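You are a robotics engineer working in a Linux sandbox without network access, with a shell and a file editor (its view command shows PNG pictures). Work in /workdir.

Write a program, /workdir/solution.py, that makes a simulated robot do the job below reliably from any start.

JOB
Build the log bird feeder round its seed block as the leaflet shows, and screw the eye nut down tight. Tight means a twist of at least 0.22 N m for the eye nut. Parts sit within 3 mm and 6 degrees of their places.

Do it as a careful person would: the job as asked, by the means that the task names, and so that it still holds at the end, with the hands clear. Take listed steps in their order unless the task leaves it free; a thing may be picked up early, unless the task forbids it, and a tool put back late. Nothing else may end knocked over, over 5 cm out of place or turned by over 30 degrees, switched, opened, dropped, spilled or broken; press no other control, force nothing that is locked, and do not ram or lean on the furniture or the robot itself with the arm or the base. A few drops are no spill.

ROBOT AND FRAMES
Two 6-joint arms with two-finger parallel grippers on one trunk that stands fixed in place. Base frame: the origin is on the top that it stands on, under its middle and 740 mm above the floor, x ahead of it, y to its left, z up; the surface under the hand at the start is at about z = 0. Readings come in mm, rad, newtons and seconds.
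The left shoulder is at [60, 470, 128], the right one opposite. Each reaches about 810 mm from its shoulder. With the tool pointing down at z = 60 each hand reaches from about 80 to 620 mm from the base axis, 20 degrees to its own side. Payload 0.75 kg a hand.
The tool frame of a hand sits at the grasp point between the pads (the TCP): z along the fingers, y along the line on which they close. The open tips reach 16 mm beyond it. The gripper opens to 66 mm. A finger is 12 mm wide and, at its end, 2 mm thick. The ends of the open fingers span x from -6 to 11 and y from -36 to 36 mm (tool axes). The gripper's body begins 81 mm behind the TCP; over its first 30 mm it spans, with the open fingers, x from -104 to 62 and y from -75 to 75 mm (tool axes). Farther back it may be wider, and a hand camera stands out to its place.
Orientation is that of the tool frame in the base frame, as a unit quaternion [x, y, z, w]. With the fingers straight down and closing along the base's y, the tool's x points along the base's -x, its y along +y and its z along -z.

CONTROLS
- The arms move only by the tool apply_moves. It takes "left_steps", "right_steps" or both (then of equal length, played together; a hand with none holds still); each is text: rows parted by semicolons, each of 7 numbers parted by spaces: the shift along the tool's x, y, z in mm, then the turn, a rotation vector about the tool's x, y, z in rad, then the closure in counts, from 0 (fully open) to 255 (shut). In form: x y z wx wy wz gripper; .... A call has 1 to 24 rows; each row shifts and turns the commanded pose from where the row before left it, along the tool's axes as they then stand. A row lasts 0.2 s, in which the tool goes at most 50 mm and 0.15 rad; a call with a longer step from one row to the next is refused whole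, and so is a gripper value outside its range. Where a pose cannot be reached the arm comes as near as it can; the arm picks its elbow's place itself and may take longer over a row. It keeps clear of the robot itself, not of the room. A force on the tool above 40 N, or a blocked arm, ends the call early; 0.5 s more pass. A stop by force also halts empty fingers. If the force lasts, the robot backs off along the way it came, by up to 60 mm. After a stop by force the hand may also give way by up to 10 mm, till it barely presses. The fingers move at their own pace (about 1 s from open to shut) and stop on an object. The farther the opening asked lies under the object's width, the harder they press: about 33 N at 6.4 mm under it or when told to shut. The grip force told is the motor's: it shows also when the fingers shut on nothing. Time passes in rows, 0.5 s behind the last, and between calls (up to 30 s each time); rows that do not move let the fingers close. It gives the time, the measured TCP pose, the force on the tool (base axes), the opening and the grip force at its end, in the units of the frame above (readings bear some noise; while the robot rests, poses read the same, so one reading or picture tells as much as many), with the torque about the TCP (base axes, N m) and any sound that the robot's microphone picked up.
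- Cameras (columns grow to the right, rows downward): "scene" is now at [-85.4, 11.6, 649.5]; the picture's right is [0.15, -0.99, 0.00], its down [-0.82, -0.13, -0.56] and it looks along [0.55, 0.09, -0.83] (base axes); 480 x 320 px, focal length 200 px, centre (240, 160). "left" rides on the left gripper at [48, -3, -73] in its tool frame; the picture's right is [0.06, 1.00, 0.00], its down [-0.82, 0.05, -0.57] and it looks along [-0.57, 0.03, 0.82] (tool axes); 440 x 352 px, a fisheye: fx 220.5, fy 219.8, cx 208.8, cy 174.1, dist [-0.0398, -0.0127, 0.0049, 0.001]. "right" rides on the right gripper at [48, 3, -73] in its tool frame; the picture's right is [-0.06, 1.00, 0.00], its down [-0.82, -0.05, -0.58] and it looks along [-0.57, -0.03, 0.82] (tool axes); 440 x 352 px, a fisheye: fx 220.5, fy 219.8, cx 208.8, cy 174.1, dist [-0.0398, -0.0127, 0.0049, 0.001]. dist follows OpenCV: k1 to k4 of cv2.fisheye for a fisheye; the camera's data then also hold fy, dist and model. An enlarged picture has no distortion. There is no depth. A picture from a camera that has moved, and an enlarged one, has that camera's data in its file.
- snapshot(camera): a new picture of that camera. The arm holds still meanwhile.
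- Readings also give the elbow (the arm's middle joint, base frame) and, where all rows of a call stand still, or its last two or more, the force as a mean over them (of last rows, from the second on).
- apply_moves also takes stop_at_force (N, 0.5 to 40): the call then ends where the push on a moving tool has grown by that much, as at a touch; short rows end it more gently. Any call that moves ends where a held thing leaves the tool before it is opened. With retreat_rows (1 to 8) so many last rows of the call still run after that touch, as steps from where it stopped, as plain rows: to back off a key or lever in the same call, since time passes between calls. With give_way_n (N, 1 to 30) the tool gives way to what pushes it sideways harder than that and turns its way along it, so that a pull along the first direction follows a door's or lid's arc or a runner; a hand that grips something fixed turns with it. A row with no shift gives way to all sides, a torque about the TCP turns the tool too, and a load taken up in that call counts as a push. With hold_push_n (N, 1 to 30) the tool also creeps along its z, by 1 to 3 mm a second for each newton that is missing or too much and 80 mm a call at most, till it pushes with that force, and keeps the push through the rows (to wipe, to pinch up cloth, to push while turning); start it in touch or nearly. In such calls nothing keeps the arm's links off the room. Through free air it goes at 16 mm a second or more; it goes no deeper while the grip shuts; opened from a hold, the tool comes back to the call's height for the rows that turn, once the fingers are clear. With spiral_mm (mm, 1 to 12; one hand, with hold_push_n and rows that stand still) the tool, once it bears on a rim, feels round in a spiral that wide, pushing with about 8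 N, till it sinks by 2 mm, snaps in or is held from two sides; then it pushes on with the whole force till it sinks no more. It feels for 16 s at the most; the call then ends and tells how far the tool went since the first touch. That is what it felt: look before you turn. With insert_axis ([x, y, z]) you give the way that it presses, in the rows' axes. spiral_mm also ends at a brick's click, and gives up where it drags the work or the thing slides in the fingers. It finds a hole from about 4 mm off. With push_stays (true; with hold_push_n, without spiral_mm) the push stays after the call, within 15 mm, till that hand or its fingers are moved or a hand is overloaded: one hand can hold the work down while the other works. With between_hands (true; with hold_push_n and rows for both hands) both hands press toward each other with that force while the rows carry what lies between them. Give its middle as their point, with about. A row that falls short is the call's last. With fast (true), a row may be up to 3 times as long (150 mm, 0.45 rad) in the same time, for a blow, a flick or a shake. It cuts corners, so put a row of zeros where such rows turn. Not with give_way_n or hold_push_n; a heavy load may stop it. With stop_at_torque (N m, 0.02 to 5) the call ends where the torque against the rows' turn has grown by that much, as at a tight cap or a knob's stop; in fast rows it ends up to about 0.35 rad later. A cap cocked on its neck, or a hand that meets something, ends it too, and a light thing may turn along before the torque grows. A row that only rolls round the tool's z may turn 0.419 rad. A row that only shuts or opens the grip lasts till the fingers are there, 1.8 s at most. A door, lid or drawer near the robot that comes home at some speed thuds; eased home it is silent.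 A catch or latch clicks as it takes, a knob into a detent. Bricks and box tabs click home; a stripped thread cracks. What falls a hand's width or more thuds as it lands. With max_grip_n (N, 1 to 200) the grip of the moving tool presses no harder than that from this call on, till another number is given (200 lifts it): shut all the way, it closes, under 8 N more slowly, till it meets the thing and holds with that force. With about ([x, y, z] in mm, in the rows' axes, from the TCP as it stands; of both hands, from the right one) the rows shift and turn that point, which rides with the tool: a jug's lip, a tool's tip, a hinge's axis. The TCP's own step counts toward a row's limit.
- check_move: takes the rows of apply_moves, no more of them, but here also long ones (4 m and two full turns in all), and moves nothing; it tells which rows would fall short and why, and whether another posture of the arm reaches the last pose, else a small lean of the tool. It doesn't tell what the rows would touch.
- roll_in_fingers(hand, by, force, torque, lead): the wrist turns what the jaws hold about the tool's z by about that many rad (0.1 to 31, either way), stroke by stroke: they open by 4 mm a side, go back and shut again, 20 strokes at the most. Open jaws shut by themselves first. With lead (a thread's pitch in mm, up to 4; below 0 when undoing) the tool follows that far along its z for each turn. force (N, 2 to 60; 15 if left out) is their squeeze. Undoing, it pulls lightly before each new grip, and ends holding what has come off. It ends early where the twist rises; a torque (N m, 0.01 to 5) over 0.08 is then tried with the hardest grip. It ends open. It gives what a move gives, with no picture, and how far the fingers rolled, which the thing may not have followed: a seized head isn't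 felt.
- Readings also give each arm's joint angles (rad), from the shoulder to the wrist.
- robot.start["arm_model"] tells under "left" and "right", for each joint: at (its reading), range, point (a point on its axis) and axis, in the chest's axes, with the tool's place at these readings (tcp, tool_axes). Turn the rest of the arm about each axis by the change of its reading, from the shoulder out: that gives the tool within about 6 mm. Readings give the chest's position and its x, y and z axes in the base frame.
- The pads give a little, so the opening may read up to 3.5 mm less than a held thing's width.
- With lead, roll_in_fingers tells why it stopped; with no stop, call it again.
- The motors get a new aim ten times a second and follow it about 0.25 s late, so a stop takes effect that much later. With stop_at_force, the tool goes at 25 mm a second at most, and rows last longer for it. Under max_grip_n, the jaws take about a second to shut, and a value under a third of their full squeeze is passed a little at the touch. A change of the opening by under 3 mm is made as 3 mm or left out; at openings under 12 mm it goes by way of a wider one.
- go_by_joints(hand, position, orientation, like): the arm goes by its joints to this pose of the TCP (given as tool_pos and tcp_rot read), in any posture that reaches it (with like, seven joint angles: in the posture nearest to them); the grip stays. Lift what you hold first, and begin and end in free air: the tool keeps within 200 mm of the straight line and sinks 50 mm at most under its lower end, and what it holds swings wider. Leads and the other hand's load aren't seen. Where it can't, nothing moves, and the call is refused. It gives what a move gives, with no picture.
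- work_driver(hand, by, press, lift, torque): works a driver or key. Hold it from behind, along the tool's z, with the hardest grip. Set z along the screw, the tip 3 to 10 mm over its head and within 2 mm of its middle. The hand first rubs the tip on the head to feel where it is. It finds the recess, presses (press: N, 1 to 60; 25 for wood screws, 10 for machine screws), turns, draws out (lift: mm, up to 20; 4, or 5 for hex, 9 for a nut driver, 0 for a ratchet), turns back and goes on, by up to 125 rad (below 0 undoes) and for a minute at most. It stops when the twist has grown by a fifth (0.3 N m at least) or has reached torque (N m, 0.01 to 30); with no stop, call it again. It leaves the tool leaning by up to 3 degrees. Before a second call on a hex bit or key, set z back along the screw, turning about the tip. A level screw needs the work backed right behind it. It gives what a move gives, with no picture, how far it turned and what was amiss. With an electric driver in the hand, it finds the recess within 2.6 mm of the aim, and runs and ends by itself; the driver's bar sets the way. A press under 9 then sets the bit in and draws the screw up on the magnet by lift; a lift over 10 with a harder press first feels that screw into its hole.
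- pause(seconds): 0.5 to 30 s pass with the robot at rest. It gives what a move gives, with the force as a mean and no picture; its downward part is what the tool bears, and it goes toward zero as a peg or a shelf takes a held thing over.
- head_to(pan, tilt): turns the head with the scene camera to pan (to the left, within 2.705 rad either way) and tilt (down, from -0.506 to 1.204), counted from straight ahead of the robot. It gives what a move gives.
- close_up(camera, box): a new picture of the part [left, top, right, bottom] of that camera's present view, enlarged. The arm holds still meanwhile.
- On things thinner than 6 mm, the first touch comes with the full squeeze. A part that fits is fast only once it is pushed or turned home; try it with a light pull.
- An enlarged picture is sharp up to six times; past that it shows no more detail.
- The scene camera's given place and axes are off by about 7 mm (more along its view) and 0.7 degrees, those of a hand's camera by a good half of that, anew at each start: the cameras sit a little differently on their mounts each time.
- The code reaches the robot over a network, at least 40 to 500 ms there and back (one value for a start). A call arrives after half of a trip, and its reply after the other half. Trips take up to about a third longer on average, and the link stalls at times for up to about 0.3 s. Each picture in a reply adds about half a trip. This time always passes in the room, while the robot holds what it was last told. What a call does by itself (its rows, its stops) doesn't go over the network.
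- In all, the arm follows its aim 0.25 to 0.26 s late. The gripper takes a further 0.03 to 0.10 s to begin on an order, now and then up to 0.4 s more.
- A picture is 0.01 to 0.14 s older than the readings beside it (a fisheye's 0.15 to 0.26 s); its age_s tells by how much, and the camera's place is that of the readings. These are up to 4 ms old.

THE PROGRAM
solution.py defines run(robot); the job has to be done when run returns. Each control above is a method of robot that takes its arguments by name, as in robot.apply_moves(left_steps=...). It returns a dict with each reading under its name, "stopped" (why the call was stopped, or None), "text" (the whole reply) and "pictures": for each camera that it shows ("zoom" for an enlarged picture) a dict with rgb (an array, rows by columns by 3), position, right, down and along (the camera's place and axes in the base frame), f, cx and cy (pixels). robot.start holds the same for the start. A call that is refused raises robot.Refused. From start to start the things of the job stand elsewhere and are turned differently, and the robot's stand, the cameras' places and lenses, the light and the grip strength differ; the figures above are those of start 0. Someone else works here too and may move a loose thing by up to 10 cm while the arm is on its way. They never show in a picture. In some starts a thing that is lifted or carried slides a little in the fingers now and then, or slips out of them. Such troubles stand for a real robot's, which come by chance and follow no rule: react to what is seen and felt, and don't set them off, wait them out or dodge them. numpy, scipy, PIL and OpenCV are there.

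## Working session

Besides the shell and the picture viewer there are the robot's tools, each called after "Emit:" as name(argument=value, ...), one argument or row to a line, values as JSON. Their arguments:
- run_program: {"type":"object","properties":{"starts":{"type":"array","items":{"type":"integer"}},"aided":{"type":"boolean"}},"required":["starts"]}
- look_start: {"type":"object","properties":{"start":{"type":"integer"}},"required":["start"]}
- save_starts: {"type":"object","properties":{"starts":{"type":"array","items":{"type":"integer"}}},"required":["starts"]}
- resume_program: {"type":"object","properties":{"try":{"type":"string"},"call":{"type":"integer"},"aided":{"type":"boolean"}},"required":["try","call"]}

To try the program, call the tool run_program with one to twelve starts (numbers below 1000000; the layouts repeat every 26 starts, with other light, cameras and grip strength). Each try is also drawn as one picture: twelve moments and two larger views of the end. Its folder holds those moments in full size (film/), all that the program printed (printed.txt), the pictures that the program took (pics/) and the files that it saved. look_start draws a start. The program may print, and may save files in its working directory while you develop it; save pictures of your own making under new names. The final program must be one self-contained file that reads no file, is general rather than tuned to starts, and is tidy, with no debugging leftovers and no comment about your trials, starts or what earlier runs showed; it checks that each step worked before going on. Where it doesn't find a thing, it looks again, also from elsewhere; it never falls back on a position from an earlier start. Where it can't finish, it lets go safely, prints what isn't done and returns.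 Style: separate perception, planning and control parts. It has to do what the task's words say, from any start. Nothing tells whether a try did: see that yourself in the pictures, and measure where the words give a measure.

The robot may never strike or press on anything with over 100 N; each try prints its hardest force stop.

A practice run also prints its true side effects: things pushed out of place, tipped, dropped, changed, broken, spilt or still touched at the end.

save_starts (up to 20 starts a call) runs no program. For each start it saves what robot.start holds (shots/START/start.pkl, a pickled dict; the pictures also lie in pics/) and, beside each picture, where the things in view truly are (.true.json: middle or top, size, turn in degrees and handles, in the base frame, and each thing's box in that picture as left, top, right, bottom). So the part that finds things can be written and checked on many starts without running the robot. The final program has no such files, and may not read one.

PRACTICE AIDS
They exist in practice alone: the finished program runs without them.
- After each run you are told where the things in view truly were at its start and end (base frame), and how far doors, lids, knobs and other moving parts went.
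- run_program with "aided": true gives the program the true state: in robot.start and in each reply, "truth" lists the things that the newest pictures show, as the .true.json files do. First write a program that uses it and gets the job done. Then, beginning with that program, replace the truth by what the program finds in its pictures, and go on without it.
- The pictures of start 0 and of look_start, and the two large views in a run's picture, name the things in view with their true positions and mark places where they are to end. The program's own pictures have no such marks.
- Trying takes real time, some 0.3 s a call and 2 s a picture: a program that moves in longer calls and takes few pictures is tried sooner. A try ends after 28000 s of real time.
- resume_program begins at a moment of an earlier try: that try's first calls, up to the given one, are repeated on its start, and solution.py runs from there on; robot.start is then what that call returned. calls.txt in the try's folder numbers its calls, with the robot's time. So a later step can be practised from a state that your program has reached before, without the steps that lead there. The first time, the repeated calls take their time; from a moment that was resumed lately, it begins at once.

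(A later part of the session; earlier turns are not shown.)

```bash
cd /workdir; cat src/b_shapes.py src/b_tkinds.py src/f_kinematics.py
```

```text
# ======================================================================================
# The shapes of the parts
# ======================================================================================

WOOD, BOARD, RED, COPPER, SEED, ROOFING, STEEL, TRAY, MAT, PAPER, BLACK, ANY = range(12)

# Measures in mm, each in its part's own frame. R: radius; BORE: radius of a hole; HALF: half a length.
LOG_R, LOG_HALF, NOTCH_AT, NOTCH_HALF, NOTCH_FLAT = 11.0, 67.4, 45.0, 10.5, 8.0
FLOOR_HALF, FLOOR_TOP, SILL_Z, ROD_R, ROD_TOP = 85.0, 14.0, 19.0, 2.9, 205.7
SEED_R, SEED_HALF, SEED_BORE = 27.0, 37.5, 4.4
GABLE_HALF_Y, GABLE_EAVE, GABLE_TOP = 6.0, 11.2, 50.0
RIDGE_HALF, RIDGE_HALF_Y, RIDGE_H, ROOF_BORE = 80.0, 11.0, 21.0, 4.4
ROOF_HALF, ROOF_HALF_Y, ROOF_START, ROOF_DROP, ROOF_THICK = 78.2, 88.0, 21.9, 72.0, 6.2
COLLAR_FOOT_R, COLLAR_TOP_R, COLLAR_H, COLLAR_BORE = 14.0, 11.0, 9.0, 3.75
BOSS_R, BOSS_H, RING_R, RING_WIRE_R, RING_Z = 9.0, 11.0, 13.3, 3.5, 26.0
TRAY_X, TRAY_Y, TRAY_FOOT, TRAY_TOP, RAIL_TOP, RAIL_HALF = 125.0, 150.0, 2.7, 10.7, 18.2, 9.5
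TRAY_RAIL_X, TRAY_RAIL_Y, TRAY_RAIL_HALF = -45.0, -110.0, 38.0
PEG_R, PEG_TOP, PEGS = 2.3, 17.5, ((88.0, -111.0), (88.0, -20.0), (88.0, 60.0))
RACK_X, RACK_Y, RACK_ROW, RACK_RAIL_X = 115.0, 150.0, 76.0, 105.5
RACK_SLOTS = np.array([shift(x, y, RAIL_TOP + NOTCH_FLAT) @ turn(Z, 90)
                       for x in range(-88, 89, 44) for y in (-RACK_ROW, RACK_ROW)])
LEAF_HALF, LEAF_BACK, LEAF_TOP, LEAF_THICK, LEAF_BASE, LEAF_RIB = 210.0, 137.0, 263.0, 4.0, 193.0, 125.0

# Cuts through a finger, from its tip back: z, least and greatest x, inner and outer y beyond the opening.
TIP_Z = 16.0
FINGER = ((TIP_Z, -1.7, 8.4, 0.0, 1.55), (-29.0, -17.4, 17.4, 4.35, 21.6), (-41.0, -22.0, 29.0, 5.3, 26.0),
          (-56.0, -25.0, 30.0, 6.5, 28.0), (-77.0, -17.0, 22.0, 6.5, 28.0))


def log_pieces(top_notches=True, lower=-np.inf):
    """Corner sets of a log along x, with a flat notch above and below near each end."""
    whole = circle(LOG_R)
    cut = []
    for a, b in zip(whole, np.roll(whole, -1, axis=0)):
        top = NOTCH_FLAT if top_notches else np.inf
        if -NOTCH_FLAT <= a[1] <= top:
            cut.append(a)
        for level in (-NOTCH_FLAT, top):
            if (a[1] - level) * (b[1] - level) < 0:
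                cut.append(a + (b - a) * (level - a[1]) / (b[1] - a[1]))
    inner, outer = NOTCH_AT - NOTCH_HALF, NOTCH_AT + NOTCH_HALF
    stops = [-LOG_HALF, -outer, -inner, inner, outer, LOG_HALF]
    pieces = [extrude(cut if k % 2 else whole, 0, stops[k], stops[k + 1]) for k in range(5)]
    for piece in pieces:
        piece[:, 2] = np.maximum(piece[:, 2], lower)
    return pieces


def log_shape():
    return Shape([Solid(p, WOOD) for p in log_pieces()])


def gable_shape():
    h = LOG_HALF
    board = extrude([(-h, 0), (h, 0), (h, GABLE_EAVE), (0, GABLE_TOP), (-h, GABLE_EAVE)],
                    1, -GABLE_HALF_Y, GABLE_HALF_Y)
    return Shape([Solid(p, WOOD) for p in log_pieces(top_notches=False)] + [Solid(board, RED)])


def floor_shape():
    h = FLOOR_HALF
    solids = [Solid(block((-h, -h, 0), (h, h, FLOOR_TOP)), BOARD),
              Solid(extrude(circle(ROD_R, 16), 2, FLOOR_TOP, ROD_TOP), STEEL)]
    for side in (-1, 1):
        solids += [Solid(p + (0, side * NOTCH_AT, SILL_Z), WOOD)
                   for p in log_pieces(lower=FLOOR_TOP - SILL_Z - 0.5)]
    return Shape(solids)


def seed_shape():
    h = SEED_HALF
    return Shape([Solid(extrude(circle(SEED_R, 48), 2, -h, h), SEED)],
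                 rim_marks(SEED_BORE, h, 1) + rim_marks(SEED_BORE, -h, -1))


def roof_shape():
    """The ridge runs along x; the origin is the middle of the hole in its top face."""
    solids = [Solid(block((-RIDGE_HALF, -RIDGE_HALF_Y, -RIDGE_H), (RIDGE_HALF, RIDGE_HALF_Y, 0)), WOOD)]
    inner = np.array([RIDGE_HALF_Y, -ROOF_START])
    slope = unit(np.array([ROOF_HALF_Y, -ROOF_DROP + 0.87 * ROOF_THICK]) - inner)
    down = np.array([slope[1], -slope[0]]) * ROOF_THICK
    outer = inner + slope * (ROOF_HALF_Y - inner[0]) / slope[0]
    for side in (-1, 1):
        section = np.array([inner, outer, outer + down, inner + down]) * (side, 1)
        solids.append(Solid(extrude(section, 0, -ROOF_HALF, ROOF_HALF), ROOFING))
    return Shape(solids, rim_marks(ROOF_BORE, 0, 1))


def collar_shape():
    """The origin is the middle of the wide face."""
    cone = np.vstack([np.insert(circle(COLLAR_FOOT_R), 2, 0, axis=1),
                      np.insert(circle(COLLAR_TOP_R), 2, COLLAR_H, axis=1)])
    return Shape([Solid(cone, COPPER)],
                 rim_marks(COLLAR_BORE, COLLAR_H, 1) + rim_marks(COLLAR_BORE, 0, -1), step=2.0)


def nut_shape():
    """The origin is the mouth of the thread; the ring stands in the x-z plane."""
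    solids = [Solid(extrude(circle(BOSS_R), 2, 0, BOSS_H), STEEL)]
    tube = np.insert(circle(RING_WIRE_R, 16), 2, 0, axis=1) + (RING_R, 0, 0)
    cuts = [carry(shift(z=RING_Z) @ turn(Y, a), tube) for a in np.linspace(0, 360, 25)]
    solids += [Solid(np.vstack(pair), STEEL) for pair in zip(cuts, cuts[1:])]
    return Shape(solids, rim_marks(ROD_R, 0, -1), step=2.0)


def rack_shape(loaded=False):
    solids = [Solid(block((-RACK_X, -RACK_Y, TRAY_FOOT), (RACK_X, RACK_Y, TRAY_TOP)), TRAY)]
    for y in (a + b * NOTCH_AT for a in (-RACK_ROW, RACK_ROW) for b in (-1, 1)):
        solids.append(Solid(block((-RACK_RAIL_X, y - RAIL_HALF, TRAY_TOP),
                                  (RACK_RAIL_X, y + RAIL_HALF, RAIL_TOP)), TRAY))
    log = extrude(circle(LOG_R, 16), 0, -LOG_HALF, LOG_HALF)
    solids += [Solid(carry(slot, log), WOOD) for slot in RACK_SLOTS if loaded]
    return Shape(solids, step=4.0)


def tray_shape():
    solids = [Solid(block((-TRAY_X, -TRAY_Y, TRAY_FOOT), (TRAY_X, TRAY_Y, TRAY_TOP)), TRAY)]
    y, h = TRAY_RAIL_Y, TRAY_RAIL_HALF
    for x in (TRAY_RAIL_X + b * NOTCH_AT for b in (-1, 1)):
        solids.append(Solid(block((x - RAIL_HALF, y - h, TRAY_TOP), (x + RAIL_HALF, y + h, RAIL_TOP)), TRAY))
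    solids += [Solid(extrude(circle(PEG_R, 12) + peg, 2, TRAY_TOP, PEG_TOP), TRAY) for peg in PEGS]
    return Shape(solids, step=4.0)


def leaflet_shape():
    """The sheet leans back from its foot line, which runs along y through the origin."""
    section = [(0, 0), (-LEAF_THICK, 0), (-LEAF_BACK, LEAF_TOP), (-LEAF_BACK - LEAF_THICK, LEAF_TOP - 1)]
    rib = [(-LEAF_THICK, 0), (10 - LEAF_BASE, 0), np.multiply(section[-1], 0.85)]
    pieces = [extrude(section, 1, -LEAF_HALF, LEAF_HALF),
              block((-LEAF_BASE, -LEAF_HALF, 0), (-LEAF_THICK, LEAF_HALF, 2))]
    pieces += [extrude(rib, 1, side * LEAF_RIB - 2, side * LEAF_RIB + 2) for side in (-1, 1)]
    return Shape([Solid(piece, PAPER) for piece in pieces], step=6.0)


def finger_sections(side):
    return [block((a, inner, z), (b, outer, z)) * (1, side, 1) for z, a, b, inner, outer in FINGER]


def fingertip_shape(side):
    return Shape([Solid(np.vstack(finger_sections(side)[:2]), BLACK)], step=2.0, creases=False)


def finger_root_shape(side):
    sections = finger_sections(side)
    return Shape([Solid(np.vstack(pair), BLACK) for pair in zip(sections[1:], sections[2:])], step=6.0)


def palm_shape():
    boxes = [((-17, -76, -102), (23, 76, -77)), ((-35, -30, -142), (20, 30, -98)),
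             ((-108, -24, -142), (-34, 24, -95)), ((-35, -35, -215), (35, 35, -140)),
             ((20, -9, -97), (62, 9, -74))]
    return Shape([Solid(block(*b), BLACK) for b in boxes], step=8.0)


def limb_shape():
    """The upper arm or the forearm, along z from the joint that carries it."""
    return Shape([Solid(extrude(circle(42, 8), 2, -20, 320), BLACK)], step=12.0)


# ======================================================================================
# The kinds of parts: where they belong, how they can lie, and how they can be held
# ======================================================================================

TIPS = {side: fingertip_shape(side) for side in (-1, 1)}
ROOTS = {side: finger_root_shape(side) for side in (-1, 1)}
PALM, LIMB = palm_shape(), limb_shape()
PAD_X = 3.3
FULL_OPENING = 66.0


def grasp(point, pitch, flip, depth, yaw=0.0, roll=0.0):
    """A tool pose that closes along y on a point, leaning toward +x by pitch.

    The fingertips reach depth beyond the point. With flip 0 the camera is on the upper side.
    """
    return (shift(*point) @ turn(Z, yaw) @ turn(X, roll) @ turn(Y, 180 + pitch) @ turn(Z, flip)
            @ shift(x=-PAD_X, z=depth - TIP_Z))


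class Kind:
    """What all parts of one kind share.

    count: how many there are; rests: the ways it can lie, and wobble: by how many degrees they
    may be off; alike: the turns that leave it looking the same; seated: those that its seat
    allows; grasps: rows of tool pose, width between the fingers and cost; squeeze: the grip force;
    mouth: the height at which the rod enters it; drop: from how high over its place it is let go;
    looks: the shape that it is recognised by; mix_ups: the turns that are hard to tell from afar;
    bar: the share of its outline that a picture has to bear out where it is expected.
    """

    def __init__(self, name, shape, count=1, rests=(), wobble=0.05, alike=(np.eye(4),), seated=None,
                 grasps=(), squeeze=20.0, mouth=None, drop=0.0, looks=None, mix_ups=(), bar=0.45):
        self.name, self.shape, self.count, self.wobble, self.squeeze = name, shape, count, wobble, squeeze
        self.mouth, self.drop, self.looks, self.mix_ups, self.bar = mouth, drop, looks or shape, mix_ups, bar
        self.rests = np.array([shift(z=-carry(rest, shape.corners)[:, 2].min()) @ rest for rest in rests] or [np.eye(4)])
        self.alike = np.array(alike)
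        self.lyings = (self.rests[:, None] @ self.alike).reshape(-1, 4, 4)
        self.seated = self.alike if seated is None else np.array(seated)
        self.tools, self.widths, self.costs = (np.array([row[k] for row in grasps]) for k in range(3))
        self.centre, self.size = (shape.low + shape.high) / 2, np.max(shape.high - shape.low)
        self.dots = shape.dots(np.clip(self.size / 14, 4, 10))


def spins(count):
    return [turn(Z, 360 * k / count) for k in range(count)]


def either_way_up(turns):
    return turns + [t @ turn(X, 180) for t in turns]


def log_grasps():
    return [(grasp((along, 0, 0), pitch, flip, depth, roll=roll), 22.0,
             (along / 32) ** 2 + (roll / 25) ** 2 + (pitch / 50) ** 2 + (9 - depth) / 4)
            for along in (0, 12, 22, 30, 60) for pitch in (-30, -15, 0, 15, 25, 32, 39, 46, 54)
            for roll in (-50, -40, -30, -20, -10, 0, 10, 20, 30, 40, 50) for flip in (0, 180) for depth in (5, 8)]


def gable_grasps():
    by_faces = [(grasp((along, 0, 25 - 0.2 * along), pitch, flip, 7), 12.0, (along / 20) ** 2 + (pitch / 50) ** 2)
                for along in (0, 12, 24) for pitch in range(-60, 61, 6) for flip in (0, 180)]
    by_peak = [(grasp((0, 0, 19.5), pitch, flip, 3, roll=roll), 60.0, 4.0 + (pitch / 20) ** 2)
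               for roll in (-90, -84, 84, 90) for pitch in range(-30, 31, 10) for flip in (0, 180)]
    return by_faces + by_peak


def seed_grasps():
    return [(grasp((0, 0, height), pitch, flip, depth), 54.0, ((pitch - 60) / 30) ** 2 + (9 - depth) / 4 + height / 40)
            for height in (0, 12, 24) for pitch in range(42, 91, 6) for flip in (0, 180) for depth in (5, 9)]


def roof_grasps():
    return [(grasp((along, 0, -10), pitch, flip, 6), 22.0, (along / 25) ** 2 + (pitch / 60) ** 2)
            for along in (0, 12, 24, 40) for pitch in range(24, 85, 6) for flip in (0, 180)]


def collar_grasps():
    """By the rim, with the fingertips reaching past it."""
    from_above = [(shift(x=-2.5) @ grasp((0, 0, 5 * np.sin(pitch * DEG) - 3.5), pitch, flip, 0), 27.0, ((pitch - 30) / 20) ** 2)
                  for pitch in range(20, 56, 5) for flip in (0, 180)]
    from_below = [(grasp((0, 0, 2), pitch, flip, 2), 27.0, 3.0) for pitch in (150, 165, 180) for flip in (0, 180)]
    return from_above + from_below


def collar_pinches():
    """By the cone, where the collar stands on a flat top."""
    return np.array([shift(x=-4) @ grasp((0, 0, 5 * np.sin(pitch * DEG) + 3), pitch, flip, 0)
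                     for pitch in range(10, 41, 5) for flip in (0, 180)])


def nut_grasps():
    by_boss = [(grasp((0, 0, 4.5), pitch, flip, depth, yaw=yaw), 18.0, 0.5 + (6 - depth) / 3 + (max(pitch - 85, 0) / 25) ** 2)
               for yaw in (-90, 90) for pitch in range(70, 131, 6) for flip in (0, 180) for depth in (3, 6)]
    by_ring = [(grasp((0, 0, RING_Z), pitch, flip, depth), 7.0, ((pitch - 35) / 30) ** 2 + (10 - depth) / 8)
               for pitch in range(20, 71, 5) for flip in (0, 180) for depth in (0, 10)]
    return by_boss + by_ring


UPRIGHT = np.eye(4)
FLOOR = Kind('floor', floor_shape(), alike=spins(2))
RACK = Kind('log rack', rack_shape(), alike=spins(2), looks=rack_shape(loaded=True))
PARTS_TRAY = Kind('tray', tray_shape())
LEAFLET = Kind('leaflet', leaflet_shape())
SEED_BLOCK = Kind('seed block', seed_shape(), 1, [UPRIGHT, turn(X, 90)], 4.0, either_way_up(spins(36)),
                  grasps=seed_grasps(), squeeze=12.0, mouth=-SEED_HALF)
LOG = Kind('log', log_shape(), 10, [UPRIGHT], 3.0, either_way_up(spins(2)), grasps=log_grasps(),
           mix_ups=[turn(X, angle) for angle in range(15, 180, 15)])
GABLE = Kind('gable', gable_shape(), 2, [UPRIGHT, turn(X, 96)], 5.0, spins(2), grasps=gable_grasps())
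ROOF = Kind('roof', roof_shape(), 1, [UPRIGHT], 5.0, spins(2), grasps=roof_grasps(), squeeze=30.0, mouth=-RIDGE_H)
COLLAR = Kind('collar', collar_shape(), 1, [UPRIGHT, turn(X, 180), turn(X, 108.4)], 4.0, spins(36), grasps=collar_grasps(),
              squeeze=15.0, mouth=0.0, drop=8.0, mix_ups=[shift(z=COLLAR_H) @ turn(X, 180)])
NUT = Kind('eye nut', nut_shape(), 1, [UPRIGHT, turn(X, 100)], 10.0, spins(2), seated=spins(60), grasps=nut_grasps(),
           squeeze=30.0, mouth=0.0, bar=0.25)
KINDS = (LEAFLET, RACK, FLOOR, GABLE, ROOF, PARTS_TRAY, SEED_BLOCK, LOG, COLLAR, NUT)
FIXTURES = (LEAFLET, FLOOR, PARTS_TRAY, RACK)


def assembly():
    """The leaflet's steps: each a kind of part and its seats in the floor's frame."""
    steps = [(SEED_BLOCK, [shift(z=FLOOR_TOP + SEED_HALF + 1)])]
    for layer in range(1, 7):
        height = SILL_Z + 2 * NOTCH_FLAT * layer
        seats = [turn(Z, 90 * (layer % 2)) @ shift(0, side * NOTCH_AT, height) for side in (-1, 1)]
        steps.append((LOG if layer < 6 else GABLE, seats))
    ridge = height + GABLE_TOP + 23.0
    return steps + [(ROOF, [shift(z=ridge) @ turn(Z, 90)]), (COLLAR, [shift(z=ridge)]), (NUT, [shift(z=ROD_TOP)])]


STEPS = assembly()
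NUT_DOWN = STEPS[-2][1][0][2, 3] + COLLAR_H


# ======================================================================================
# Planning: the arm
# ======================================================================================

def about(axis, angles):
    """Rotation matrices about base axis 0, 1 or 2, for an array of angles."""
    a, b = (axis + 1) % 3, (axis + 2) % 3
    out = np.zeros((*np.shape(angles), 3, 3))
    out[..., axis, axis] = 1
    out[..., a, a] = out[..., b, b] = np.cos(angles)
    out[..., b, a] = np.sin(angles)
    out[..., a, b] = -np.sin(angles)
    return out


class Linkage:
    """One arm's links. Its joints: waist, shoulder, elbow, forearm roll, wrist pitch, wrist roll."""

    REAL = [0, 1, 3, 4, 5, 6]
    UPPER = np.array([60.0, 0.0, 300.0])
    FOREARM = 300.0
    HAND = 199.7

    def __init__(self, model, chest):
        self.shoulder, self.lean, self.zero = np.add(model['point'][1], chest), np.eye(3), np.zeros(6)
        self.mirror = np.sign(model['axis'][0][2])
        self.signs = np.array([self.mirror, 1, 1, self.mirror, 1, self.mirror])
        self.low, self.high = np.array(model['range'])[self.REAL].T

    def frames(self, joints):
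        """Elbow, wrist, tool pose and joint axes, for an array of postures."""
        q = (joints + self.zero) * self.signs
        waist = self.lean @ about(2, q[..., 0])
        upper = waist @ about(1, q[..., 1])
        fore = upper @ about(1, q[..., 2]) @ about(2, q[..., 3])
        hand = fore @ about(1, q[..., 4]) @ about(2, q[..., 5])
        elbow = self.shoulder + upper @ self.UPPER
        wrist = elbow + fore[..., 2] * self.FOREARM
        tool = np.zeros((*q.shape[:-1], 4, 4))
        tool[..., :3, :3], tool[..., :3, 3], tool[..., 3, 3] = hand, wrist + hand[..., 2] * self.HAND, 1
        axes = np.stack([waist[..., 2], waist[..., 1], waist[..., 1], fore[..., 2], fore[..., 1], hand[..., 2]], axis=-2)
        return elbow, wrist, tool, axes * self.signs[:, None]

    def tool(self, joints):
        return self.frames(joints)[2]

    def jacobian(self, joints):
        """The tool's twist for a unit turn of each joint, as columns."""
        elbow, wrist, tool, axes = self.frames(joints)
        pivots = np.array([self.shoulder, self.shoulder, elbow, wrist, wrist, wrist])
        return np.vstack([np.cross(axes, tool[:3, 3] - pivots).T, axes.T])

    def postures(self, tools):
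        """Joint angles for an array of tool poses, and how far the wrist is from the shoulder."""
        wrist = (tools[..., :3, 3] - tools[..., :3, 2] * self.HAND - self.shoulder) @ self.lean
        stretch = np.linalg.norm(wrist, axis=-1)
        upper, crank = np.linalg.norm(self.UPPER), np.arctan2(self.UPPER[0], self.UPPER[2])
        bend = np.arccos(np.clip((stretch ** 2 - upper ** 2 - self.FOREARM ** 2) / (2 * upper * self.FOREARM), -1, 1))
        waist = np.arctan2(wrist[..., 1], wrist[..., 0])
        shoulder = (np.arctan2(np.hypot(wrist[..., 0], wrist[..., 1]), wrist[..., 2]) - crank
                    - np.arctan2(self.FOREARM * np.sin(bend), upper + self.FOREARM * np.cos(bend)))
        elbow = bend + crank
        rest = np.swapaxes(self.lean @ about(2, waist) @ about(1, shoulder + elbow), -1, -2) @ tools[..., :3, :3]
        joints = [waist, shoulder, elbow, np.arctan2(rest[..., 1, 2], rest[..., 0, 2]),
                  np.arccos(np.clip(rest[..., 2, 2], -1, 1)), np.arctan2(rest[..., 2, 1], -rest[..., 2, 0])]
        return np.stack(joints, axis=-1) * self.signs - self.zero, stretch
```

```bash
cd /workdir; cat final.py; cat t55.py; ls runs | tail -30
```

```text
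"""final.py RUN...: last true pose of each seat's part relative to the floor (from aided replies)"""
import sys,pickle,numpy as np,re
from dev import *
NAME={'notched log':LOG,'gable':GABLE,'seed block':SEED_BLOCK,'feeder roof':ROOF,'copper collar':COLLAR,'eye nut':NUT}
def errors(truth):
    f=[t for t in truth if t['name']=='feeder floor']
    if not f: return {}
    F=shift(*f[0]['centre'][:2])@turn(Z,f[0]['yaw']%180);out={}
    for t in truth:
        k=NAME.get(t['name'])
        if not k: continue
        p=carry(inverse(F),np.array(t['centre'],float))
        for i,(kind,seats) in enumerate(STEPS):
            for j,s in enumerate(seats):
                e=p-carry(s,kind.centre)
                if kind is NUT: e[2]=p[2]-219
                if kind is k and np.linalg.norm(e)<9: out[i,j]=(s[:3,:3].T@e,t.get('tilt'))
    return out
if __name__=='__main__':
  for run in sys.argv[1:]:
    f=open(f'/workdir/runs/{run}/replies.pkl','rb');H={}
    while True:
        try: n,c,k,r=pickle.load(f)
        except EOFError: break
        if 'truth' in r:
            for key,v in errors(r['truth']).items(): H.setdefault(key,[]).append(v)
    out=[]
    for key in sorted(H):
        e=np.mean([v[0] for v in H[key][-25:]],axis=0);out.append('%.1f'%np.linalg.norm(e)+('(%.0f,%.0f,%.0f)'%tuple(e) if np.linalg.norm(e)>2.2 else ''))
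    print(run[1:3],run[9:],*out)
from final import *
for run in sys.argv[1:]:
    cps={int(l.split()[1]):l.split()[3] for l in open(f'/workdir/runs/{run}/log.txt') if l.startswith('CP')}
    f=open(f'/workdir/runs/{run}/replies.pkl','rb');H={};print(run);k0=0
    while True:
        try: n,c,k,r=pickle.load(f)
        except EOFError: break
        if 'truth' in r:
            for (i,j),v in errors(r['truth']).items(): H[i,j]=STEPS[i][1][j][:3,:3]@v[0]
        if n in cps:
            k0+=cps[n]=='0'
            if k0<2 or k0%6==0: print('%4d s%2s'%(n,cps[n]),' | '.join(' '.join('%2d,%2d'%tuple(np.round(H[i,j][:2])) if (i,j) in H else '  -  ' for j in range(len(STEPS[i][1]))) for i in range(1,8)))
042_start87
042_start89
042_start91
042_start95
043_start101
043_start104
043_start107
043_start108
043_start110
043_start114
043_start116
043_start86
043_start87
043_start91
044_start101
044_start104
044_start107
044_start108
044_start110
044_start86
044_start87
044_start91
045_start114
045_start116
045_start118
045_start119
045_start120
045_start122
045_start123
045_start124
```

```bash
cd /workdir; cat src/c_vision.py
```

```text
# ======================================================================================
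# Perception: pictures, and fitting shapes to them
# ======================================================================================

# Each material's colour as log(red / green), log(blue / green), log(green): mean and spread.
COLOURS = {
    WOOD: ((0.26, -0.42, 5.10), (0.10, 0.13, 0.35)), BOARD: ((0.30, -0.32, 4.75), (0.08, 0.08, 0.35)),
    RED: ((0.75, -0.17, 4.20), (0.16, 0.09, 0.50)), COPPER: ((0.54, -0.40, 4.35), (0.12, 0.12, 0.45)),
    SEED: ((0.17, -0.45, 4.85), (0.08, 0.16, 0.45)), ROOFING: ((-0.32, -0.25, 4.70), (0.07, 0.06, 0.45)),
    STEEL: ((0.00, -0.03, 4.85), (0.08, 0.08, 0.50)), TRAY: ((-0.10, 0.04, 4.95), (0.06, 0.06, 0.50)),
    MAT: ((-0.19, -0.14, 4.85), (0.05, 0.05, 0.40)), PAPER: ((0.02, -0.03, 5.30), (0.06, 0.06, 0.25)),
    BLACK: ((0.05, -0.06, 3.80), (0.08, 0.08, 0.45))}
LOOK_ALIKES = {(WOOD, BOARD): 0.6, (WOOD, SEED): 0.7, (BOARD, COPPER): 0.3, (RED, COPPER): 0.3, (ROOFING, MAT): 0.3,
               (STEEL, PAPER): 0.8, (STEEL, TRAY): 0.3, (STEEL, BLACK): 0.5, (BOARD, SEED): 0.3}


def colour_tables():
    """For each of 64 ** 3 colours: the chance of each material, and how well each would explain it.

    The last colour stands for glare, which any light material may show.
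    """
    red, green, blue = np.log(np.mgrid[:64, :64, :64].reshape(3, -1) * 4 + 8.0).astype(np.float32)
    feature = np.column_stack([red - green, blue - green, green])
    chance = np.full((len(feature), ANY + 1), 0.3, np.float32)
    for material, (mean, spread) in COLOURS.items():
        chance[:, material] = (1 + np.sum(((feature - mean) / spread) ** 2, axis=1) / 6) ** -4.5 / np.prod(spread)
    chance /= chance.sum(axis=1, keepdims=True)
    alike = np.eye(ANY + 1, dtype=np.float32)
    for (a, b), value in LOOK_ALIKES.items():
        alike[a, b] = alike[b, a] = value
    alike[MAT, ROOFING] = 0.85
    alike[[STEEL, BLACK, WOOD], COPPER] = 0.3, 0.3, 0.5
    alike[ANY], alike[:, ANY] = 0.3, 0.7
    alike[[TRAY, MAT, BLACK, BOARD, WOOD, ANY], STEEL] = 0.6, 0.4, 0.7, 0.4, 0.3, 0.5
    likeness = chance @ alike
    likeness[-1, [WOOD, SEED, TRAY]] = 0.7, 0.5, 0.3
    return chance, likeness


CHANCE, LIKENESS = colour_tables()


def information(shift_sigma, turn_sigma, frame=np.eye(4)):
    """The weight of a belief about a pose that is good to so many mm and degrees along a frame's axes."""
    sigma = np.concatenate([np.broadcast_to(shift_sigma, 3), np.broadcast_to(turn_sigma, 3) * DEG])
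    axes = np.kron(np.eye(2), frame[:3, :3])
    return axes / sigma ** 2 @ axes.T


class Body:
    """A rigid thing whose pose is kept relative to a parent body, or to the robot's base."""

    def __init__(self, local, shape=None, parent=None):
        self.local, self.shape, self.parent = local, shape, parent
        self.stamp = None

    @property
    def pose(self):
        return self.local if self.parent is None else self.parent.pose @ self.local

    @pose.setter
    def pose(self, value):
        self.local = value if self.parent is None else inverse(self.parent.pose) @ value

    @property
    def position(self):
        return self.pose[:3, 3]

    def attach(self, parent):
        where = self.pose
        self.parent = parent
        self.pose = where

    def rides_on(self, other):
        return self is other or (self.parent is not None and self.parent.rides_on(other))


class Part(Body):
    """A thing on the table. It is sure while it has been seen well enough to act on."""

    def __init__(self, kind, where):
        super().__init__(where, kind.shape)
        self.kind, self.sure, self.mix_ups = kind, kind in FIXTURES, kind.mix_ups

    @property
    def middle(self):
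        return carry(self.pose, self.kind.centre)


def given_pose(picture):
    axes = axes_from(picture['along'], picture['right'])
    return pose(picture['position'], axes)


class Camera(Body):
    """A camera, with the gains that take out its colour cast."""

    def __init__(self, local, parent=None):
        super().__init__(local, parent=parent)
        self.gains = np.ones(3)

    def balance(self, picture):
        """Set the gains so that the green mat in this picture gets its usual colour."""
        view = View(picture, self)
        pixels = view.project(np.mgrid[250:700:15, -650:650:15, 0:1].reshape(3, -1).T)
        colours = view.sample(view.smooth, pixels[view.shows(pixels)][None])[0] + 6
        greenish = colours[colours[:, 1] > colours[:, ::2].max(axis=1)]
        if len(greenish) > 50:
            red, blue, green = COLOURS[MAT][0]
            self.gains = np.exp([red + green, green, blue + green]) / np.median(greenish, axis=0)


class View(Body):
    """A picture with its lens. As a body it has x to the right, y down and z ahead."""

    def __init__(self, picture, camera):
        super().__init__(np.eye(4), parent=camera)
        self.rgb = picture['rgb'].astype(np.float32)
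        self.size = np.array(self.rgb.shape[1::-1])
        self.focal = np.array([picture['f'], picture.get('fy', picture['f'])])
        self.centre = np.array([picture['cx'], picture['cy']]) - 0.5
        self.distortion = picture.get('dist')
        self.smooth = cv2.GaussianBlur(self.rgb, (0, 0), 0.7)
        balanced = np.clip((self.smooth + 6) * camera.gains - 6, 0, 255).astype(np.int32)
        self.colour = (balanced // 4) @ (4096, 64, 1)
        glare = (balanced[..., 1] > 222) & (balanced[..., 0] > balanced[..., 2] + 10)
        self.colour[glare | (self.smooth[..., :2].min(axis=2) > 250)] = -1

    def _radius(self, angle):
        return angle * np.polyval([*self.distortion[::-1], 1], angle ** 2)

    def project(self, points):
        """Pixels of points given in the base frame."""
        local = carry(inverse(self.pose), points)
        if self.distortion is None:
            return self.centre + self.focal * local[..., :2] / np.maximum(local[..., 2:], 1e-3)
        off = np.maximum(np.linalg.norm(local[..., :2], axis=-1, keepdims=True), 1e-9)
        angle = np.minimum(np.arctan2(off, local[..., 2:]), 1.5)
        return self.centre + self.focal * local[..., :2] / off * self._radius(angle)

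    def rays(self, pixels):
        """Unit directions, in the base frame, in which these pixels look."""
        flat = (np.asarray(pixels, float) - self.centre) / self.focal
        depth = np.ones_like(flat[..., :1])
        if self.distortion is not None:
            radius = np.maximum(np.linalg.norm(flat, axis=-1, keepdims=True), 1e-9)
            table = np.linspace(0, 1.5, 300)
            angle = np.interp(radius, self._radius(table), table)
            flat, depth = flat / radius * np.sin(angle), np.cos(angle)
        return unit(np.concatenate([flat, depth], axis=-1) @ self.pose[:3, :3].T)

    def on_level(self, pixels, height):
        """Where the rays of these pixels meet a level plane."""
        rays = self.rays(pixels)
        return self.position + rays * (height - self.position[2]) / np.minimum(rays[..., 2:], -1e-3)

    def shows(self, pixels, border=3):
        inside = np.all((pixels >= border) & (pixels <= self.size - 1 - border), axis=-1)
        if self.distortion is not None:
            inside &= np.linalg.norm((pixels - self.centre) / self.focal, axis=-1) < 0.97
        return inside

    def sample(self, image, pixels):
        """Values of an image of this view's size at a 2-D array of pixels."""
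        return cv2.remap(image, pixels.astype(np.float32), None, cv2.INTER_LINEAR, borderMode=cv2.BORDER_REPLICATE)

    def likeness(self, pixels, materials):
        """How much the pixels look like these materials, from 0 to 1."""
        at = np.clip(pixels + 0.5, 0, self.size - 1).astype(int)
        return LIKENESS[self.colour[at[..., 1], at[..., 0]], materials]


def first_hit(bodies, eye, rays):
    """The multiple of each ray at which it first meets one of the bodies, and the material."""
    nearest, material = np.full(len(rays), np.inf), np.full(len(rays), ANY)
    for body in bodies:
        into = inverse(body.pose)
        reach, stuff = body.shape.entry(carry(into, eye), rays @ into[:3, :3].T)
        closer = reach < nearest
        nearest[closer], material[closer] = reach[closer], stuff[closer]
    return nearest, material


class Trace:
    """The edges of some bodies that a view should show, and what it shows across them."""

    STEP = 0.5
    SIDE = 2.0

    def __init__(self, view, bodies, blockers, thin=1):
        self.view, self.bodies = view, bodies
        eye = view.position
        owner, local, points, tangents, lengths, rims, materials, outward = ([] for _ in range(8))
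        for k, body in enumerate(bodies):
            where, shape = body.pose, body.shape
            index, rim = shape.outline(carry(inverse(where), eye))
            owner.append(np.full(len(index), k))
            local.append(shape.points[index])
            points.append(carry(where, shape.points[index]))
            tangents.append(shape.tangents[index] @ where[:3, :3].T)
            outward.append((shape.normals[0][index] + shape.normals[1][index]) @ where[:3, :3].T)
            lengths.append(shape.lengths[index])
            materials.append(shape.materials[index])
            rims.append(rim)
        owner, local, points, tangents, lengths, rims, materials, outward = (
            np.concatenate(a) for a in (owner, local, points, tangents, lengths, rims, materials, outward))
        pixels = view.project(points)
        along = (view.project(points + 0.1 * tangents) - pixels) * 10
        across = unit(along[:, ::-1] * (1, -1))
        across *= np.where(np.sum(across * (view.project(points + 0.1 * outward) - pixels), axis=1) < 0, -1, 1)[:, None]
        span = np.linalg.norm(along, axis=1) * lengths
        keep = np.flatnonzero(view.shows(pixels) & (span > 0.2))[::thin]
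        keep = keep[self._unhidden(blockers, points[keep] + 0.15 * outward[keep] - eye, owner[keep])]
        self.owner, self.local, self.rim, self.materials = owner[keep], local[keep], rims[keep], materials[keep]
        self.pixels, self.across, self.span = pixels[keep], across[keep], np.minimum(span[keep], 8.0) * thin
        sides = view.rays(self.pixels + self.SIDE * np.array([-1, 1])[:, None, None] * self.across).reshape(-1, 3)
        self.inside, self.outside = first_hit(blockers, eye, sides)[1].reshape(2, -1)
        self.inside = np.where(self.rim, self.materials, self.inside)

    def _unhidden(self, blockers, rays, owner):
        """Which of these rays reach their ends. A body that has sunk a little into another still shows."""
        clear = np.ones(len(rays), bool)
        for body in blockers:
            depth = (1 - first_hit([body], self.view.position, rays)[0]) * np.linalg.norm(rays, axis=1)
            clear &= depth < np.array([0.8 if body is each else 2.5 for each in self.bodies])[owner]
        return clear

    def colour_fit(self, pixels, side):
        """How well the colours on both sides suit edges at these pixels (... x samples x 2)."""
        inner = self.view.likeness(pixels - side * self.across, self.inside)
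        beyond = pixels + side * self.across
        outer = self.view.likeness(beyond, self.outside)
        other = 1 - self.view.likeness(beyond, self.inside)
        return inner * np.where(self.inside == self.outside, outer, np.maximum(outer, 0.8 * other) * (0.6 + 0.4 * other))

    def score(self, moves, side=2.0):
        """How well the colours suit the outline after each of these motions of the bodies."""
        use = (self.inside != self.outside) * self.span
        moved = np.einsum('mij,nj->mni', moves[:, :3, :3], self.points()) + moves[:, None, :3, 3]
        pixels = self.view.project(moved)
        return np.where(self.view.shows(pixels), self.colour_fit(pixels, side), 0.3) @ use / max(use.sum(), 1)

    def scan(self, reach):
        """Read the picture across each sample, so many pixels to both sides."""
        self.offsets = np.arange(-reach - 1, reach + 1.01, self.STEP)
        line = self.pixels + self.offsets[:, None, None] * self.across
        self.suits = 0.1 + 0.9 * np.minimum(self.colour_fit(line, self.SIDE).T / 0.4, 1)
        self.strength = self._edge_strength(line.transpose(1, 0, 2))
        return self

    def _edge_strength(self, line):
        """How sharply the colour changes at each offset across each edge sample."""
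        along = (self.across[:, ::-1] * (1, -1) * np.maximum(self.span, 2.5)[:, None])[:, None]
        colour = np.mean([self.view.sample(self.view.smooth, line + t * along) for t in (-0.4, -0.13, 0.13, 0.4)], axis=0)
        change = np.gradient(colour, self.STEP, axis=1)
        grey = change.mean(axis=2, keepdims=True)
        level = np.sqrt(colour.mean(axis=(1, 2)) + 10)[:, None]
        return np.sqrt(grey[..., 0] ** 2 + 2 * np.sum((change - grey) ** 2, axis=2)) / level

    def points(self):
        points = np.empty_like(self.local)
        for k, body in enumerate(self.bodies):
            points[self.owner == k] = carry(body.pose, self.local[self.owner == k])
        return points

    def match(self, points, slack):
        """For each sample, how far off the best nearby edge of the picture is, and its weight."""
        now = np.sum((self.view.project(points) - self.pixels) * self.across, axis=1)
        left, mid, right = self.strength[:, :-2], self.strength[:, 1:-1], self.strength[:, 2:]
        peak = (mid > left) & (mid >= right)
        place = self.offsets[1:-1] + self.STEP * np.where(peak, (right - left) / (2 * (2 * mid - left - right) + 1e-9), 0)
        error = place - now[:, None]
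        merit = (peak * self.suits[:, 1:-1] * mid ** 2 / (mid ** 2 + 0.3 ** 2) * np.minimum(mid, 3) ** 0.3
                 * np.exp(-0.5 * (error / slack) ** 2))
        best = np.arange(len(points)), merit.argmax(axis=1)
        return error[best], np.minimum(merit[best], 1)

    def gradients(self, points):
        """How far each sample moves across its edge, in pixels per mm along the base axes."""
        pixels = self.view.project(points)
        return np.column_stack([np.sum((self.view.project(points + 0.01 * axis) - pixels) * self.across, axis=1)
                                for axis in np.eye(3)]) * 100


class Fit:
    """Moves the free bodies (things, hands, cameras) until the shapes lie on the pictures' edges.

    sights: rows of a view, the bodies to trace in it and those that may hide them;
    free maps each free body to the information of the belief that it is where it now is.
    """

    EDGE_NOISE = 2.0

    def __init__(self, sights, free):
        self.sights, self.free = sights, free
        self.belief = {body: body.local for body in free}
        self.traces, self.covariance = [], None

    def run(self, slacks):
        for slack in slacks:
            traces = [Trace(view, bodies, list(dict.fromkeys([*bodies, *blockers])))
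                      for view, bodies, blockers in self.sights if bodies]
            self.traces = [trace.scan(2.5 * slack) for trace in traces if len(trace.local)]
            for tighter in (1.0, 1.0, 0.8, 0.6):
                self._step(slack * tighter)
        return self

    def _step(self, slack):
        size = 6 * len(self.free)
        normal, gradient = np.zeros((size, size)), np.zeros(size)
        for k, (body, weight) in enumerate(self.free.items()):
            part = slice(6 * k, 6 * k + 6)
            believed = self.belief[body] if body.parent is None else body.parent.pose @ self.belief[body]
            normal[part, part] += weight
            gradient[part] += weight @ offset(believed, body.pose)
        for trace in self.traces:
            points = trace.points()
            error, merit = trace.match(points, slack)
            slope = trace.gradients(points)
            jacobian = np.zeros((len(points), size))
            for k, body in enumerate(self.free):
                sign = np.array([b.rides_on(body) for b in trace.bodies], float)[trace.owner] - trace.view.rides_on(body)
                jacobian[:, 6 * k:6 * k + 6] = sign[:, None] * np.hstack([slope, np.cross(points - body.position, slope)])
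            weight = merit * trace.span / 4 / (self.EDGE_NOISE * max(1, slack / 2)) ** 2
            normal += jacobian.T @ (jacobian * weight[:, None])
            gradient += jacobian.T @ (weight * error)
        self.covariance = np.linalg.inv(normal)
        steps = (self.covariance @ gradient).reshape(-1, 6)
        for body, step in zip(self.free, steps):
            body.pose = nudge(body.pose, step)

    def support(self, *bodies, creases=False):
        """The share of these bodies' outline that lies on edges, and its visible length in pixels."""
        good = total = 0.0
        for trace in self.traces:
            mine = np.array([body in bodies for body in trace.bodies])[trace.owner] & (trace.rim | creases)
            merit = trace.match(trace.points(), 1.2)[1]
            good += np.sum((merit * trace.span)[mine])
            total += np.sum(trace.span[mine])
        return good / max(total, 1), total

    def covariance_of(self, body):
        k = 6 * list(self.free).index(body)
        return self.covariance[k:k + 6, k:k + 6]

    def undo(self, bodies):
        for body in bodies:
            body.local = self.belief[body]


def weighed(support, least=70.0):
    """The share of an outline that lies on edges, made less where under so many pixels of it are in sight."""
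    share, length = support
    return share * min(length / least, 1)


def swing_into_place(views, mover, pivot, bodies, blockers, degrees):
    """Turn the mover, which carries the cameras, about a pivot until the colours suit the bodies best."""
    look = views[0].pose[:3, :3]
    for step, side in ((degrees / 5, 3.0), (degrees / 15, 2.0)):
        turns = np.array(list(itertools.product(range(-5, 6), range(-5, 6), (-3, 0, 3)))) * step * DEG @ look.T
        moves = np.array([shift(*pivot) @ pose(axes=rotation(t)) @ shift(*-pivot) for t in turns])
        traces = [Trace(view, bodies, blockers, thin=3) for view in views]
        score = sum(trace.score(moves, side) * trace.span.sum() for trace in traces)
        mover.pose = inverse(moves[np.argmax(score)]) @ mover.pose


def best_slide(view, bodies, blockers, frame, reach, degrees):
    """Where the colours suit some bodies best, as the first one slides and turns in a frame's x-y plane.

    Returns that pose of the first body, and by how much it suits better than the present one.
    """
    mover, start = bodies[0], bodies[0].pose
    steps = np.linspace(-reach, reach, 2 * min(int(reach / 3), 16) + 1)
    moves = np.array([shift(*frame[:3, :2] @ step) for step in itertools.product(steps, steps)])
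    angles = np.linspace(-degrees, degrees, 2 * int(degrees / 6) + 1)
    turned = [frame @ turn(Z, angle) @ inverse(frame) @ start for angle in angles]
    scores = []
    for where in turned:
        mover.pose = where
        scores.append(Trace(view, bodies, blockers, thin=3).score(moves, 4.0))
    mover.pose = start
    k, m = np.unravel_index(np.argmax(scores), np.shape(scores))
    return moves[m] @ turned[k], scores[k][m] - scores[len(angles) // 2][len(moves) // 2]


def best_fit(sights, part, starts, belief, slacks=(4.0, 2.0, 1.2)):
    """Fit a part from each of these poses, and leave it where most of its edges are found; a tie goes to the first."""
    options = []
    for start in starts:
        part.pose = start
        fit = Fit([(view, [part], blockers) for view, _, blockers in sights], {part: belief}).run(slacks)
        share, length = fit.support(part, creases=True)
        options.append(((share - 0.25 + 0.02 * (not options)) * length, part.pose, fit.support(part)))
    _, part.pose, support = max(options, key=lambda option: option[0])
    return support
```

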